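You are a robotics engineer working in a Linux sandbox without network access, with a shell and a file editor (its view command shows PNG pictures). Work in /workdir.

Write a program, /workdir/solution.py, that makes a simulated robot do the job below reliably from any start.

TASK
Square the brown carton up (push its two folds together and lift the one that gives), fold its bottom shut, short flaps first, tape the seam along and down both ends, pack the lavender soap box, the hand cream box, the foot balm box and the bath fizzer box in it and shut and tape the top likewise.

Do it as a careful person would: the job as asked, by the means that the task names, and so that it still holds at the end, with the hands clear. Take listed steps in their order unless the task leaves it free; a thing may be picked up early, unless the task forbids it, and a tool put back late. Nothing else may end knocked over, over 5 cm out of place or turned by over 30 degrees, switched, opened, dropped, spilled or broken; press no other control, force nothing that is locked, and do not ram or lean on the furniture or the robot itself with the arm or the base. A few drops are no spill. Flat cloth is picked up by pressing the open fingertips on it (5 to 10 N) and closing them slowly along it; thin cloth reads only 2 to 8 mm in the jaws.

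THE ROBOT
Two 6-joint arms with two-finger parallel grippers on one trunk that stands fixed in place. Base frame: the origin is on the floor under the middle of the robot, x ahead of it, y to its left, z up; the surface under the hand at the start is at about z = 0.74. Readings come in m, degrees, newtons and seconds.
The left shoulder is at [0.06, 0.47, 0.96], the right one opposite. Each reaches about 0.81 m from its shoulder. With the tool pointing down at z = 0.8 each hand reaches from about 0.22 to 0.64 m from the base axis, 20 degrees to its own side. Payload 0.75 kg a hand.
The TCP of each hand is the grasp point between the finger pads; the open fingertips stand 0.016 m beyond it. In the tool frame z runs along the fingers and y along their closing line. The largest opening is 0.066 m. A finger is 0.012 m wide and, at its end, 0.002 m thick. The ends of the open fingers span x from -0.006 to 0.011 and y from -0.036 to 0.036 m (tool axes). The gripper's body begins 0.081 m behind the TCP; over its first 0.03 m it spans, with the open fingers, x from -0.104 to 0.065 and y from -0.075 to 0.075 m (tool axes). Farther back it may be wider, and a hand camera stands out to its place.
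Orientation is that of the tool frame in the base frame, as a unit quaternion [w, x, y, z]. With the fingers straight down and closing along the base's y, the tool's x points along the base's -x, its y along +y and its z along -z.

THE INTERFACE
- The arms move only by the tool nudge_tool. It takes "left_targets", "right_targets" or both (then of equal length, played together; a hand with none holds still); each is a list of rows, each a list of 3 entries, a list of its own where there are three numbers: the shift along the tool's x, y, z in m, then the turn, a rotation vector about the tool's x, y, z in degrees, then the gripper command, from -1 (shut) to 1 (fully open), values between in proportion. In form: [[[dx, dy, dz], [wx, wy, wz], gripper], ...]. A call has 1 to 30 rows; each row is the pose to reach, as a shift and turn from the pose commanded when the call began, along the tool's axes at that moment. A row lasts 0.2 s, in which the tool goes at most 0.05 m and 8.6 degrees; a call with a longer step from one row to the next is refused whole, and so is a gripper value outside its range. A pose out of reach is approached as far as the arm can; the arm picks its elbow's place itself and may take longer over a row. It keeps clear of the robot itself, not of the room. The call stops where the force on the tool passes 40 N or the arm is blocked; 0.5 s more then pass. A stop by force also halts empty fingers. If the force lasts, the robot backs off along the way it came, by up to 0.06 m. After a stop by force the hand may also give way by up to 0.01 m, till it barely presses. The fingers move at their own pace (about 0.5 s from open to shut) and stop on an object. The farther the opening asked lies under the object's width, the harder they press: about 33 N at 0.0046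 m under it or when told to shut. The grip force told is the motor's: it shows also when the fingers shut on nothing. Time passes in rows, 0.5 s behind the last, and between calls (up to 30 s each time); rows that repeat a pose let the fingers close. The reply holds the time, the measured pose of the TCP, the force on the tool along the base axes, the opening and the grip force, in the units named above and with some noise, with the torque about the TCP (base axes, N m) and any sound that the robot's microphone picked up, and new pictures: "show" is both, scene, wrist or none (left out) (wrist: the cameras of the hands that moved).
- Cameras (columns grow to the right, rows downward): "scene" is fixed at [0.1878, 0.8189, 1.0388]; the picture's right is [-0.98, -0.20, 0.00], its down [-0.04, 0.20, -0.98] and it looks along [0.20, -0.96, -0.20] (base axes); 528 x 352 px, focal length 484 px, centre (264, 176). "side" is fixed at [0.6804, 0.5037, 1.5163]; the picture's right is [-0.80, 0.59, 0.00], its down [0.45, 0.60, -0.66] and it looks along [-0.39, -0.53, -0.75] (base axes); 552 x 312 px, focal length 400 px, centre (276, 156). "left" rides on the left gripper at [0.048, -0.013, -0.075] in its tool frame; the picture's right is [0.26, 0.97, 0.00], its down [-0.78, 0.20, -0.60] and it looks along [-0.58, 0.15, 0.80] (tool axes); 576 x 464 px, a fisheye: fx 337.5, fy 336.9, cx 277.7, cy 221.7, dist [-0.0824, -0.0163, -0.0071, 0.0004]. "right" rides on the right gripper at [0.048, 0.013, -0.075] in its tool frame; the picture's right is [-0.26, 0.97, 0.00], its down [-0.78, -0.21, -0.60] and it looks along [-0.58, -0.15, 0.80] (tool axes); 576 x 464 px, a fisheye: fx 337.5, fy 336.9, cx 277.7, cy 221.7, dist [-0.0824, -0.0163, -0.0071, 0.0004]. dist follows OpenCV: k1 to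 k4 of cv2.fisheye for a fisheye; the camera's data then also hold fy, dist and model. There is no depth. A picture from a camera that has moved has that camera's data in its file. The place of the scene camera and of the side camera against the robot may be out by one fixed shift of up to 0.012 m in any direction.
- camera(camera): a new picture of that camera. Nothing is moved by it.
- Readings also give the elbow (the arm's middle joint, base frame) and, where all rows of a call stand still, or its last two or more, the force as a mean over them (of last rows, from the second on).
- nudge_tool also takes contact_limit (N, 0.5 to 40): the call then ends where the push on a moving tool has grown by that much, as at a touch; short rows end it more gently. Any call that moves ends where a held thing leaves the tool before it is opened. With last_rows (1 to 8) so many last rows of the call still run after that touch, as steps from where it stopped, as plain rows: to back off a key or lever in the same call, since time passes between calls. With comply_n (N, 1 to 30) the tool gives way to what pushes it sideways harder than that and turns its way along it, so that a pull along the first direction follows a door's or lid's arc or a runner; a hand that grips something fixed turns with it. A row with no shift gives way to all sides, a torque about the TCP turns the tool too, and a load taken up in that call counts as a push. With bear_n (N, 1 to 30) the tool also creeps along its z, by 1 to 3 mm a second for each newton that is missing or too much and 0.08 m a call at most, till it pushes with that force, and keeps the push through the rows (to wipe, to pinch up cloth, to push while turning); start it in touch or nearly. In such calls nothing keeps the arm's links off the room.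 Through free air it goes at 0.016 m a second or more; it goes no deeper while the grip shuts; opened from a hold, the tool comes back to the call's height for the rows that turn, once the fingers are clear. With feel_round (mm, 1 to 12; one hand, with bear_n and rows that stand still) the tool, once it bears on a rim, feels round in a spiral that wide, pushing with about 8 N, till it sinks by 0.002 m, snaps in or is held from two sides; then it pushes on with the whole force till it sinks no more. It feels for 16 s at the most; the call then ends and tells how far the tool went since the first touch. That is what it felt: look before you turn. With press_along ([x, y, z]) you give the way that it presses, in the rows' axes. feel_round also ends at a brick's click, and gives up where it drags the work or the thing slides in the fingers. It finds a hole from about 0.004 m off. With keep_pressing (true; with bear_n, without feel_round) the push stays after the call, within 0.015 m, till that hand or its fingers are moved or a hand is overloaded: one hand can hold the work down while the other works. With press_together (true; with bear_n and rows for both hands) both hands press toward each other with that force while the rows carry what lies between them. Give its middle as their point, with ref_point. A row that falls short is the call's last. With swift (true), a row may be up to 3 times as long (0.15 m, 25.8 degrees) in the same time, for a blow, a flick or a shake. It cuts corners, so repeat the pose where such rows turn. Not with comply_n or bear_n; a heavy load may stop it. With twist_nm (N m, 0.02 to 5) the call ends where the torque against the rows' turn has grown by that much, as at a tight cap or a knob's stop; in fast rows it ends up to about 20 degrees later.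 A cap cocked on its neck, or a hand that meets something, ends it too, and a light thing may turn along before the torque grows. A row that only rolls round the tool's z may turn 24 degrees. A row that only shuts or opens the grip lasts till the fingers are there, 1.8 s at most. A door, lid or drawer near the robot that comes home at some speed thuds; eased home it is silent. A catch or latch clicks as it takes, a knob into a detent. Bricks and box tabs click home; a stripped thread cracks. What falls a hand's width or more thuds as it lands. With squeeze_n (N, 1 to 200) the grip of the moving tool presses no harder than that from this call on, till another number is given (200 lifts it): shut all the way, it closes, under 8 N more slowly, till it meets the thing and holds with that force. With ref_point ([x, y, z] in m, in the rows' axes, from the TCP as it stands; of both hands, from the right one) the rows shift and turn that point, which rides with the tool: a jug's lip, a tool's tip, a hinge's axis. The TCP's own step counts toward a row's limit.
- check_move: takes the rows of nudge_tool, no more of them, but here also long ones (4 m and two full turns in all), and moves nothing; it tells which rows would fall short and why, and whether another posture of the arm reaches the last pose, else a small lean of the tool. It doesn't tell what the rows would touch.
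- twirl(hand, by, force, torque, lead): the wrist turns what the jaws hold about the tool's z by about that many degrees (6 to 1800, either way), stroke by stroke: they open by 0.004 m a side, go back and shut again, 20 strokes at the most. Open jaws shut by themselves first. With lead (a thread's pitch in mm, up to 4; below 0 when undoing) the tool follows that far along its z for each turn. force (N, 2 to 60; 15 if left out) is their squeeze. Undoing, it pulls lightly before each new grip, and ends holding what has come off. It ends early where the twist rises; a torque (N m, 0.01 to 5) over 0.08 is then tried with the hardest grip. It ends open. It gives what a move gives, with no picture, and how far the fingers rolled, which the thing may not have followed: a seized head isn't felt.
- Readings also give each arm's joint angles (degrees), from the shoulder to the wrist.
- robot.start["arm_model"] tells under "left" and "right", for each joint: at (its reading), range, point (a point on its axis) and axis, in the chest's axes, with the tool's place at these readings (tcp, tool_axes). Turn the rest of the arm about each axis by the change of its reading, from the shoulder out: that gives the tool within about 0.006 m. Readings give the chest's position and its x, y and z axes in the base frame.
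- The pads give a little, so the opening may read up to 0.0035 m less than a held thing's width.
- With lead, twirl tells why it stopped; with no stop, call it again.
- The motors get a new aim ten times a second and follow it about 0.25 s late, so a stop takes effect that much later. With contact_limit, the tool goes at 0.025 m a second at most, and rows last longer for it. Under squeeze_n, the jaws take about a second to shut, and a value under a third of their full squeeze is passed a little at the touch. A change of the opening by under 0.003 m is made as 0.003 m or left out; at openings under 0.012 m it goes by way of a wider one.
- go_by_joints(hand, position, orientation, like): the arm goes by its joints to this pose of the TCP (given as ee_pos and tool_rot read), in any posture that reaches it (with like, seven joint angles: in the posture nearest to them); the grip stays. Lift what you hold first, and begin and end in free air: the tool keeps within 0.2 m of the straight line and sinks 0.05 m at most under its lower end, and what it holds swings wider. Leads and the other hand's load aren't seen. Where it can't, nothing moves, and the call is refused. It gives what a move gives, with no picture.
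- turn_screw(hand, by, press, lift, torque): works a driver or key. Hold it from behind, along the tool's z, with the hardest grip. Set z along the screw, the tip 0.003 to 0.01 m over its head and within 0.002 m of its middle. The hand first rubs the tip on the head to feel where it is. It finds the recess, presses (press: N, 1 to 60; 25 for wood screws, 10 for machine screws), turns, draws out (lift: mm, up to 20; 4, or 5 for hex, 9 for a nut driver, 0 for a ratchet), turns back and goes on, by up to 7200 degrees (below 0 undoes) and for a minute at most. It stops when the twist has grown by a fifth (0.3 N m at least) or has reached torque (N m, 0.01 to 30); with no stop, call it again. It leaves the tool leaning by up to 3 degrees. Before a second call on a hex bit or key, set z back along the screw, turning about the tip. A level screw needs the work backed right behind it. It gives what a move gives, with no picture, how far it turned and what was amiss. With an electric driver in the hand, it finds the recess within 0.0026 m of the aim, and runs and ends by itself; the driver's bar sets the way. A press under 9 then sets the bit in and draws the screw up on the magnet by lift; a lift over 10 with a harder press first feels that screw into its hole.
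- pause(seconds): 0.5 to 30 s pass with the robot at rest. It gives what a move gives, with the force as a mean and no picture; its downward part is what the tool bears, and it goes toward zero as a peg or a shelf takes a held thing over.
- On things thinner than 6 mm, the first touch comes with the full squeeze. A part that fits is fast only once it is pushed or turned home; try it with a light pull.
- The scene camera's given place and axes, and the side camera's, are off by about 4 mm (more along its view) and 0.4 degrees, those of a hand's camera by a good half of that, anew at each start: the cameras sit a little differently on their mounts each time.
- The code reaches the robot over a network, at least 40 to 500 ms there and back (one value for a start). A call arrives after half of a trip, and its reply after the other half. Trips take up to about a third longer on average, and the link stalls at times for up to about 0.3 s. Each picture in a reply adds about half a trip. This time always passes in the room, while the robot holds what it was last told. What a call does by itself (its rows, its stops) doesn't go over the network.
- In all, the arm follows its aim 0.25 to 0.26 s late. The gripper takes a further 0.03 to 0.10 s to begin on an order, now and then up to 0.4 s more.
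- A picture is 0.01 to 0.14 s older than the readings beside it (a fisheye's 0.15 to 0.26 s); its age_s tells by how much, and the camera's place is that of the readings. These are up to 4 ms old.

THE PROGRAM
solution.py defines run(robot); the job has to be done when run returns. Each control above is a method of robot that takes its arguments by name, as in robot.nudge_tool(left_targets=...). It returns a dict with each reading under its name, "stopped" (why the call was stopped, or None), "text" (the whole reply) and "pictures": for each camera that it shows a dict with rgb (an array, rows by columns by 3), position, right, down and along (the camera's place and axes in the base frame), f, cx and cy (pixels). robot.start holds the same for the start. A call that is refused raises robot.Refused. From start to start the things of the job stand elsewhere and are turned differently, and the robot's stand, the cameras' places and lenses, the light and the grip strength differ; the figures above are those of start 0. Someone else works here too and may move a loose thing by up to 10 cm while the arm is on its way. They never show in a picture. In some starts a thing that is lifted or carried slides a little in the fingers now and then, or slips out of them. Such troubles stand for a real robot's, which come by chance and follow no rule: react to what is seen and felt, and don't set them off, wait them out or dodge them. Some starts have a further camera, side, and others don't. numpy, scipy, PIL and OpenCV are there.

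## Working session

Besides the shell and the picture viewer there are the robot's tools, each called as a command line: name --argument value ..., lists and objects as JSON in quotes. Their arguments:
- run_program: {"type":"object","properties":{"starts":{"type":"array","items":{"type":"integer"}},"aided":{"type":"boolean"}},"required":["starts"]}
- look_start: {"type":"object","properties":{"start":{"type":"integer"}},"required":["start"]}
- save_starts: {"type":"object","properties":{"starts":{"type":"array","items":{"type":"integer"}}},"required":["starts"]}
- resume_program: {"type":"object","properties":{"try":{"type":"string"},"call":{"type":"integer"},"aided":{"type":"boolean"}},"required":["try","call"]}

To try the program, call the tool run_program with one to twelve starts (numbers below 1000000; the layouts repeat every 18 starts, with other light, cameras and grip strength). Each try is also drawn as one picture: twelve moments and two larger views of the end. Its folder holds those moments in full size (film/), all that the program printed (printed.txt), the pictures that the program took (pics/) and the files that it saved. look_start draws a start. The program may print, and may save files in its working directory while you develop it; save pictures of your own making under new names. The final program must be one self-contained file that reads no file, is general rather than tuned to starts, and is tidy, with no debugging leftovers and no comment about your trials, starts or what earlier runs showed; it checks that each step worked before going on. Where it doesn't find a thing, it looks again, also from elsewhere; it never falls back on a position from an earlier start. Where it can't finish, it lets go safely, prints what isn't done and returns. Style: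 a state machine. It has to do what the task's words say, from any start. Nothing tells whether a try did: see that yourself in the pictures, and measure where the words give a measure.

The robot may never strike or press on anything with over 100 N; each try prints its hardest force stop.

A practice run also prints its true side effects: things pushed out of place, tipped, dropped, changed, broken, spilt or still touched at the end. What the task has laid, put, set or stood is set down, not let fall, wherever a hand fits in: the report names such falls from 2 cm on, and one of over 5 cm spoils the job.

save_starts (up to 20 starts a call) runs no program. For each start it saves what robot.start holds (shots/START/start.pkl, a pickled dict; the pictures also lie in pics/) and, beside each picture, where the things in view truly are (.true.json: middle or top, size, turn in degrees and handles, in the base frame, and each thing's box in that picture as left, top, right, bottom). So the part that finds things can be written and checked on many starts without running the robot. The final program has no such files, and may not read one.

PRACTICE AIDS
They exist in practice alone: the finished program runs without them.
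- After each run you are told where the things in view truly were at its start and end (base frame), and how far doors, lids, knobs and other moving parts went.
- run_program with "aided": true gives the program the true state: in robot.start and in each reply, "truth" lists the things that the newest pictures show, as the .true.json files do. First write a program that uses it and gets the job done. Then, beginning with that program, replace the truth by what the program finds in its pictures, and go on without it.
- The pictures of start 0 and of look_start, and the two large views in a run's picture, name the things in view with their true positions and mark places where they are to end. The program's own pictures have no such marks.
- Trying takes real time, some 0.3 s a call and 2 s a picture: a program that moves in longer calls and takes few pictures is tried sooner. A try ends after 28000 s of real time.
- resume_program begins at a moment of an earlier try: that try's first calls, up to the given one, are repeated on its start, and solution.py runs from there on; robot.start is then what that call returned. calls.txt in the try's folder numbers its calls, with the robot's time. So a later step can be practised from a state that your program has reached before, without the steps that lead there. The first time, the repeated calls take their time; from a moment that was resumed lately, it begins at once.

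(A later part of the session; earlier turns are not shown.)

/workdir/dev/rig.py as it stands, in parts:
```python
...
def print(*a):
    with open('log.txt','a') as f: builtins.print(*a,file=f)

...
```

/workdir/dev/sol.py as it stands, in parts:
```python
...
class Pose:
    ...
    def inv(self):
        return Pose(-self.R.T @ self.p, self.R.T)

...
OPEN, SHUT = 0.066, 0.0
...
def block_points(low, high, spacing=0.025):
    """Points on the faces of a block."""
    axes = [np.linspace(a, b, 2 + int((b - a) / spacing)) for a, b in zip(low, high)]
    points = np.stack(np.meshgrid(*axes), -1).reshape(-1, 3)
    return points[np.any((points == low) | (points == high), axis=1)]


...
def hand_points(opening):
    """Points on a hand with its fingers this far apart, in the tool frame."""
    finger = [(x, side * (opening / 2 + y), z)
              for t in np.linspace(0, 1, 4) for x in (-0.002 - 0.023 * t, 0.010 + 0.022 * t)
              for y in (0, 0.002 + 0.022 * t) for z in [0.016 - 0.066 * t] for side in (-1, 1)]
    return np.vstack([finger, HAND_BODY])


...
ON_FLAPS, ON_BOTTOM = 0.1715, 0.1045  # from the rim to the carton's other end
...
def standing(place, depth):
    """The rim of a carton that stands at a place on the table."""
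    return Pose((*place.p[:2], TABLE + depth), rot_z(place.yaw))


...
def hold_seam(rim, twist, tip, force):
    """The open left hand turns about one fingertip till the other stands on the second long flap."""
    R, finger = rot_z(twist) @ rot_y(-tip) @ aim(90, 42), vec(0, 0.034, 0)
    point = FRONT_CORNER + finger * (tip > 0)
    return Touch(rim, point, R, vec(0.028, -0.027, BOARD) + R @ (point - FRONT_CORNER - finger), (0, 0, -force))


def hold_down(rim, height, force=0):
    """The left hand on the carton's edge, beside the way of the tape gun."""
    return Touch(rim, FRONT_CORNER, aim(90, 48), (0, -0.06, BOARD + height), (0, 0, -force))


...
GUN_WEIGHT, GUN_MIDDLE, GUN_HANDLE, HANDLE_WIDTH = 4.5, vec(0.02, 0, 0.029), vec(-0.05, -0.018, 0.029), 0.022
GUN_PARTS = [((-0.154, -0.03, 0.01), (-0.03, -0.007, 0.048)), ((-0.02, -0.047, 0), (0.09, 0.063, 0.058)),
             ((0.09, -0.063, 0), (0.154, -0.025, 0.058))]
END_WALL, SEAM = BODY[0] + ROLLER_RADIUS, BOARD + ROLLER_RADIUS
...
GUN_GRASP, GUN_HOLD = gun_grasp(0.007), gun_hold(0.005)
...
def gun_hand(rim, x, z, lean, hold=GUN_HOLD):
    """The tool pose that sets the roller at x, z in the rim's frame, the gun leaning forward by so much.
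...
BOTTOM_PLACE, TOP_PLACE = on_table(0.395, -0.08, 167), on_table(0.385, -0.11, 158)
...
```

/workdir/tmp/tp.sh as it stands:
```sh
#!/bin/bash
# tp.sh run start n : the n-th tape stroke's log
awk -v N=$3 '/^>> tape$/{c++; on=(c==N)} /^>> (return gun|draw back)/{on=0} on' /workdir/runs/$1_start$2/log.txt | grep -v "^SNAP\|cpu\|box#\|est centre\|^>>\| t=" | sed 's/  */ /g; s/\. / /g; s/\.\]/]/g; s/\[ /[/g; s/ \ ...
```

```bash
cd /workdir; for n in 1 2 3; do bash tmp/tp.sh 079 11 $n | sed 's/ex \[[^]]*\] //' | tail -n +$((n==1?9:9)) | head -$((n==2?3:7)) | cut -c1-125; echo; done; cat > tmp/q3.py <<'E'
import sys; sys.path.insert(0,'/workdir/dev')
from sol import *
rim=standing(TOP_PLACE,ON_BOTTOM)
L=cKDTree(hold_seam(rim,42,0,0)@hand_points(OPEN)); D=cKDTree(hold_down(rim,0)@hand_points(OPEN))
G=np.vstack([hand_points(HANDLE_WIDTH),GUN_HOLD.inv()@np.vstack([block_points(*p,.01) for p in GUN_PARTS])])
for lean in (-3,5,10): print(lean,[round(1e3*L.query(gun_hand(rim,x,SEAM,lean)@G)[0].min()) for x in (-.045,-.03,-.02,-.012,0)],[round(1e3*D.query(gun_hand(rim,x,SEAM,lean)@G)[0].min()) for x in (-.02,.03,.1)])
E
python3 tmp/q3.py
```

```text
#348 [96 16 -3 1 -9] err [2 -2 0] w 21.8 F [-4 -5 5] TRUE [94 -1 14] rot [1.8 0.4] < rip>
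#352 [102 16 60 0 -2] err [-2 0 4] w 21.8 F [-0 -1 -1] TRUE [91 1 29] rot [0.8 0.5]
#356 [132 -35 66 0 0] err [-0 2 -2] w 21.8 F [0 0 -2] TRUE [121 -0 -14] rot [0.6 -0.2]
#359 [115 -37 66 -5 0] err [-6 -0 2] w 22.2 F [11 -7 -9] TRUE [118 2 -27] rot [-0.6 -1.7] < rip>
#361 [115 -41 63 -5 0] err [-7 -1 0] w 22.2 F [11 -5 -6] TRUE [117 3 -29] rot [-0.9 -1.2]
#363 [115 -57 58 -5 0] err [-7 -0 1] w 22.2 F [11 -5 -6] TRUE [119 3 -49] rot [-1 -1.9] < rip>
#365 [115 -51 48 -4 0] err [-6 2 1] w 22.6 F [8 -5 -6] TRUE [118 5 -48] rot [-2 -1.9]

#473 [96 18 -3 1 -9] err [-1 1 -3] w 21.8 F [-4 -5 5] TRUE [95 -6 14] rot [2 1.4] < rip>
#477 [102 16 60 0 -2] err [0 1 -3] w 21.8 F [-0 -5 -3] TRUE [88 -6 34] rot [2.1 0.4]
#481 [132 -35 66 0 0] err [1 2 -3] w 21.8 F [-1 3 -2] TRUE [117 -6 -20] rot [1.9 -1.4]

#596 [96 18 -3 1 -9] err [1 -2 0] w 21.8 F [-2 -3 -2] TRUE [97 -1 14] rot [1.2 0.5] < rip>
#604 [102 16 60 0 -2] err [11 -1 -13] w 21.8 F [-2 5 -4] TRUE [76 15 38] rot [-4 -1]
#609 [132 -35 66 0 0] err [1 1 0] w 21.8 F [-1 1 -2] TRUE [124 12 -24] rot [-3.2 -2.2]
#611 [115 -37 66 -5 0] err [7 -2 1] w 24.1 F [5 -4 -9] TRUE [119 15 -57] rot [-3.3 -11.4] < snap, rip>
#613 [115 -37 63 -5 0] err [7 -2 -1] w 24.1 F [4 -5 -7] TRUE [119 15 -54] rot [-3.4 -11.4]
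#615 [115 -37 58 -5 0] err [9 -4 1] w 24.1 F [4 -6 -7] TRUE [119 17 -57] rot [-3.2 -11.4]
#617 [115 -40 48 -4 0] err [12 -4 -3] w 24.1 F [2 -5 -6] TRUE [118 17 -55] rot [-3.1 -11]

-3 [54, 39, 29, 21, 9] [23, 23, 28]
5 [55, 40, 30, 22, 11] [23, 23, 29]
10 [43, 29, 19, 11, 4] [22, 22, 29]
```

```bash
cd /workdir && wc -l src/*.py && cat dev/cfg.py && cat src/65_gun.py
```

```text
   183 src/10_geometry.py
   254 src/20_motion.py
   154 src/25_space.py
   210 src/30_camera.py
    99 src/40_flat.py
    42 src/45_table.py
    93 src/50_views.py
   102 src/60_carton.py
   176 src/61_touches.py
   106 src/62_boxes.py
   155 src/65_gun.py
   282 src/70_bench.py
   532 src/80_job.py
  2388 total
from lab import *
VERBOSE=True
UNTIL=['turn_over','clear_carton','draw_back']
EACH='run'
def true_rim(J):
    t=J.robot.truth; W=[np.array(t['brown carton'+w]['centre']) for w in ('',' back wall',' left wall',' right wall')]
    yaw=bearing(W[3]-W[2]); yaw+=180*(abs(wrap(yaw-J.carton.rim.yaw))>90)
    return Pose(np.mean(W,0)+(0,0,.0505),rot_z(yaw))
def gun_truth(J):
    t=J.robot.truth.get('tape gun')
    if 'tape gun' not in J.robot.fresh: return ''
    g=J.right.pose@(J.stroke.hold if getattr(J,"stroke",None) else GUN_HOLD).inv(); d=unit(np.array(t['centre'])-t['handles'][0]); m=g.R@unit(vec(.093,.018,0))
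    w=np.cross(m,d); R=Rotation.from_rotvec(w).as_matrix()@g.R; U=true_rim(J)
    roller=U.inv()@(t['centre']+R@(ROLLER-(0,0,.029)))
    return 'TRUE %s rot %s'%(np.round(1e3*roller),np.round(np.degrees(g.R.T@w)[1:],1))
def tape_pics(J):
    U=J.carton.rim
    for k,(hand,pts) in enumerate((('right',block_points((-.105,-.03,-.05),(-.06,.03,0))),('right',block_points((.06,-.03,-.05),(.105,.03,0))))):
        arm=J.arms[hand]; J.grip(hand,OPEN,2); P=viewing_postures(J.space(hand),U@pts,(.16,.3),150,.9)
        sg=-1 if k==0 else 1
        q=max(P,key=lambda q:sg*unit(U.inv()@(arm.place(q)@arm.lens.mount.p)-(sg*.1,0,0))[0]); J.travel(hand,q); v=J.look(hand)
        grid=np.stack(np.meshgrid(np.arange(-.08,.08,.0005),np.arange(-.07,.21,.0005)),-1); y,s=grid[...,0],grid[...,1]
        G=np.stack([sg*np.where(s<0,.1035,.1035-s),y,np.where(s<0,s+.0035,.0035)],-1)
        im=v.sample(v.rgb,U@G).transpose(1,0,2).copy(); im[:8,::20]=(0,0,255); im[:16,140]=(255,0,0)
        Image.fromarray(np.clip(255*(im/255.)**.75,0,255).astype(np.uint8)).save('t_%03d_%s.png'%(J.robot.n,'far' if k==0 else 'near'))
def hook(J,G):
    def after(r,t,*a,**k):
        pic(J,'scene')
        log('#%d'%J.robot.n,np.round(t.station*(1e3,1e3,1,1,1)).astype(int),'err',np.round(1e3*t.error()).astype(int),'w %.1f'%(1e3*t.arm.width),'G%.0f'%t.arm.reply['right_gripper_force'],'F',np.round(t.rim.R.T@t.arm.force).astype(int),gun_truth(J))
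    G['wrap_method'](Stroke,EACH,after)
    G['wrap_method'](Job,'return_gun',lambda *a:(J.park('left'),tape_pics(J)))


# ------------------------------------------------------------ the tape gun
# Its frame lies on the table under its middle, x from the handle to the roller. It is taken by the handle from above;
# when lifted it swivels in the fingers till the handle's end meets the hand. Upright, its weight twists it a little.

ROLLER, ROLLER_RADIUS = vec(0.1415, -0.0505, 0.029), 0.012
GUN_WEIGHT, GUN_MIDDLE, GUN_HANDLE, HANDLE_WIDTH = 4.5, vec(0.02, 0, 0.029), vec(-0.05, -0.018, 0.029), 0.022
GUN_PARTS = [((-0.154, -0.03, 0.01), (-0.03, -0.007, 0.048)), ((-0.02, -0.047, 0), (0.09, 0.063, 0.058)),
             ((0.09, -0.063, 0), (0.154, -0.025, 0.058))]
END_WALL, SEAM = BODY[0] + ROLLER_RADIUS, BOARD + ROLLER_RADIUS
ALL_AXES, ALONG_TOP, ALONG_WALL = vec(1, 1, 1), vec(1, 1, 0), vec(0, 1, 1)


def gun_grasp(height):
    """The tool's pose in the gun's frame, with the fingertips so high over the table."""
    return placed(FINGERTIP, aim(0), (-0.058, -0.018, height))


def gun_hold(height):
    """The tool's pose in the frame of the gun once that has swivelled."""
    pivot = vec(0.003, 0, 0.008)
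    return gun_grasp(height) @ Pose(pivot, rot_y(-32 - 600 * height)) @ Pose(-pivot)


def drum(x, y, radius, low, high):
    return np.array([(x + radius * c, y + radius * s, z) for c, s in map(cos_sin, range(0, 360, 15)) for z in (low, high)])


GUN_GRASP, GUN_HOLD = gun_grasp(0.007), gun_hold(0.005)
GUN_LOAD = GUN_HOLD.inv() @ np.vstack([block_points(*part, 0.03) for part in GUN_PARTS])
GUN_SHAPE = [np.array([(x, -0.018 + sy * y, 0.0295 + sz * z) for x in (-0.1535, -0.033)
                       for y, z in ((0.011, 0.0125), (0.007, 0.0165)) for sy in (-1, 1) for sz in (-1, 1)]),
             drum(0.035, 0.008, 0.054, 0.005, 0.055), drum(0.14, -0.052, ROLLER_RADIUS, 0.005, 0.053)]


def fit_gun(views, guess):
    """The gun's place on the table near a guess, and the share of its outline that fits."""
    x, share, count = fit_outline(views, is_not_mat, lambda x: [moved(guess, *x) @ part for part in GUN_SHAPE], vec(0.02, 0.02, 8))
    return moved(guess, *x), share * (count > 50)


def spot_gun(view):
    """The gun's place, found by its red handle, and the share of its outline that fits."""
    grid, handle = plan_grid(on_table(0.42, -0.52, 0), 0.32, 0.004, 0.035), GUN_SHAPE[0].mean(0) * (1, 1, 0)
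    place = match_plan(view.sample(view.evidence(is_red), grid), grid, [GUN_SHAPE[0] - handle], range(0, 180, 4))[0]
    return max((fit_gun([view], place @ Pose(R=rot_z(turn)) @ Pose(-handle)) for turn in (0, 180)), key=lambda fit: fit[1])


def measure_hold(view, tool):
    """How the gun sits in the hand, from the rim of its roll, which shows between the fingers; None if it does not."""
    tape = view.evidence(is_tape)
    band = np.array([[(-0.015, y, 0.055 + z) for y in np.linspace(-0.029, -0.017, 9)] for z in np.linspace(-0.002, 0.002, 8)])

    def contrast(hold):
        values = view.sample(tape, tool @ hold.inv() @ band)
        return values[:4].mean() - values[4:].mean()

    hold = max(map(gun_hold, np.arange(-0.005, 0.016, 0.0004)), key=contrast)
    return hold if contrast(hold) > 0.5 else None


def gun_hand(rim, x, z, lean, hold=GUN_HOLD):
    """The tool pose that sets the roller at x, z in the rim's frame, the gun leaning forward by so much.

    Leaning, it is set a little askew, so that pushing on it does not swivel it back in the fingers."""
    upright, part = np.array([[1.0, 0, 0], [0, 0, 1], [0, -1, 0]]), cos_sin(lean)[1]
    gun = rim @ placed(ROLLER, upright @ rot_z(90 + lean) @ rot_y(2.7 * max(part, 0)), (x, -0.004 * max(part, 0), z))
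    return gun @ Pose(GUN_HANDLE, rot_z(7.5 * max(part, 0))) @ Pose(-GUN_HANDLE) @ hold


class Stroke:
    """Leads the gun's roller along the seam through stations (x, z, lean, push along x, push along z)."""

    def __init__(self, rig, rim, hold, station):
        self.rig, self.arm, self.rim, self.hold = rig, rig.right, rim, hold
        self.roller, self.middle = hold.inv() @ ROLLER, hold.inv() @ GUN_MIDDLE
        self.station, self.extra = np.array(station, float), np.zeros(3)
        self.q = self.arm.solve(gun_hand(rim, *station[:3]), self.arm.q)
        self.width, self.bare, rig.heard = self.arm.width, [], ""

    def posture(self, station):
        """Joint angles that put the roller in place and, near a straight wrist, give up a little of the gun's bearing."""
        wanted, last = gun_hand(self.rim, *station[:3], self.hold), self.q

        def misfit(q):
            tool = self.arm.place(q)
            return np.r_[(tool @ self.roller - wanted @ self.roller) / 0.0003, to_rotvec(wanted.R.T @ tool.R) / 3,
                         (q - last) / vec(30, 30, 30, 2.5, 30, 30)]

        self.q = least_squares(misfit, last).x
        push = self.rim.R @ (vec(station[3], 0, station[4]) + self.extra)
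        return self.q + self.arm.give(self.q, vec(0, 0, GUN_WEIGHT), self.middle) + self.arm.give(self.q, push, self.roller)

    def run(self, *stations, speed=0.025):
        track = []
        for station in map(np.array, stations):
            step = np.abs(station - self.station)
            count = int(np.ceil(max(np.hypot(*step[:2]) / speed / ROW_TIME, step[2] / 12 / ROW_TIME, step[3:].max() / 2, 1)))
            track += [self.posture(self.station + (station - self.station) * (i + 1) / count) for i in range(count)]
            self.station = station.astype(float)
        stopped = self.rig.play({"right": [(q, SHUT) for q in track + track[-1:]]})
        expect(not stopped, f"the tape gun was stopped: {stopped}")

    def error(self):
        """From where the roller is to where it should be, in the rim's frame."""
        return self.rim.R.T @ (gun_hand(self.rim, *self.station[:3], self.hold) @ self.roller - self.arm.pose @ self.roller)

    def twist(self):
        """How far the handle forces the jaws apart, which it does from about 2 N across the gun."""
        return self.arm.width - self.width

    def uplift(self):
        """With the gun leaning forward: how much higher the roller is, by the twist it has, than its station says."""
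        return np.interp(self.twist(), (0, 0.0002, 0.002), (0.021, 0.014, -0.012)) * cos_sin(self.station[2])[1] / 0.91

    def correct(self, free, within=0.004):
        """Push against whatever holds the roller off its station along the free axes."""
        self.extra *= free
        for _ in range(4):
            error = self.error() * free
            if np.abs(error).max() < within:
                return
            stiffness = self.rim.R.T @ self.arm.stiffness(self.roller) @ self.rim.R
            self.extra = np.clip(self.extra + 0.7 * (stiffness @ error) * free, -10, 10)
            self.run(self.station)

    def roll(self, *xs):
        """Along the top, bearing on it at the height where it is felt to be."""
        for x in xs:
            self.run((x, np.clip(self.station[1] - self.error()[2], SEAM - 0.008, SEAM + 0.003), -3, 1, -8))
            expect(self.twist() < 0.0012, "the roller has caught on something")
            self.correct(ALONG_TOP)

    def listen(self, part, rips):
        """Tape that is being laid rips off the roll. Note a part of the way on which it didn't, or on which it snapped."""
        if self.rig.heard.count("rip") < rips or "snap" in self.rig.heard:
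            self.bare.append(part)
        self.rig.heard = ""

    def leave(self):
        """Take the roller off the wall that it is on, and up."""
        x, z, lean = self.station[:3]
        x = np.copysign(0.135, x) if z < 0 else x
        self.extra[:] = 0
        self.run((x, z + 0.006, lean, 0, 0))
        self.run((x, 0.04, max(lean, 40) if x > 0.1 else lean, 0, 0), speed=0.06)


def taping_plan(rim):
    """The stroke in two runs, since the wrist passes through straight as the gun leans forward."""
    upright = ((-0.15, -0.03, -3), (-0.085, -0.04, -8), (-END_WALL, SEAM, -3), (0, SEAM, -3), (0.09, SEAM, -3))
    leaning = ((0.135, -0.02, 66), (END_WALL, -0.04, 66), (END_WALL, -0.06, 62))
    return [("right", np.vstack([hand_points(HANDLE_WIDTH), GUN_LOAD]), [gun_hand(rim, *station) for station in run])
            for run in (upright, leaning)]
```

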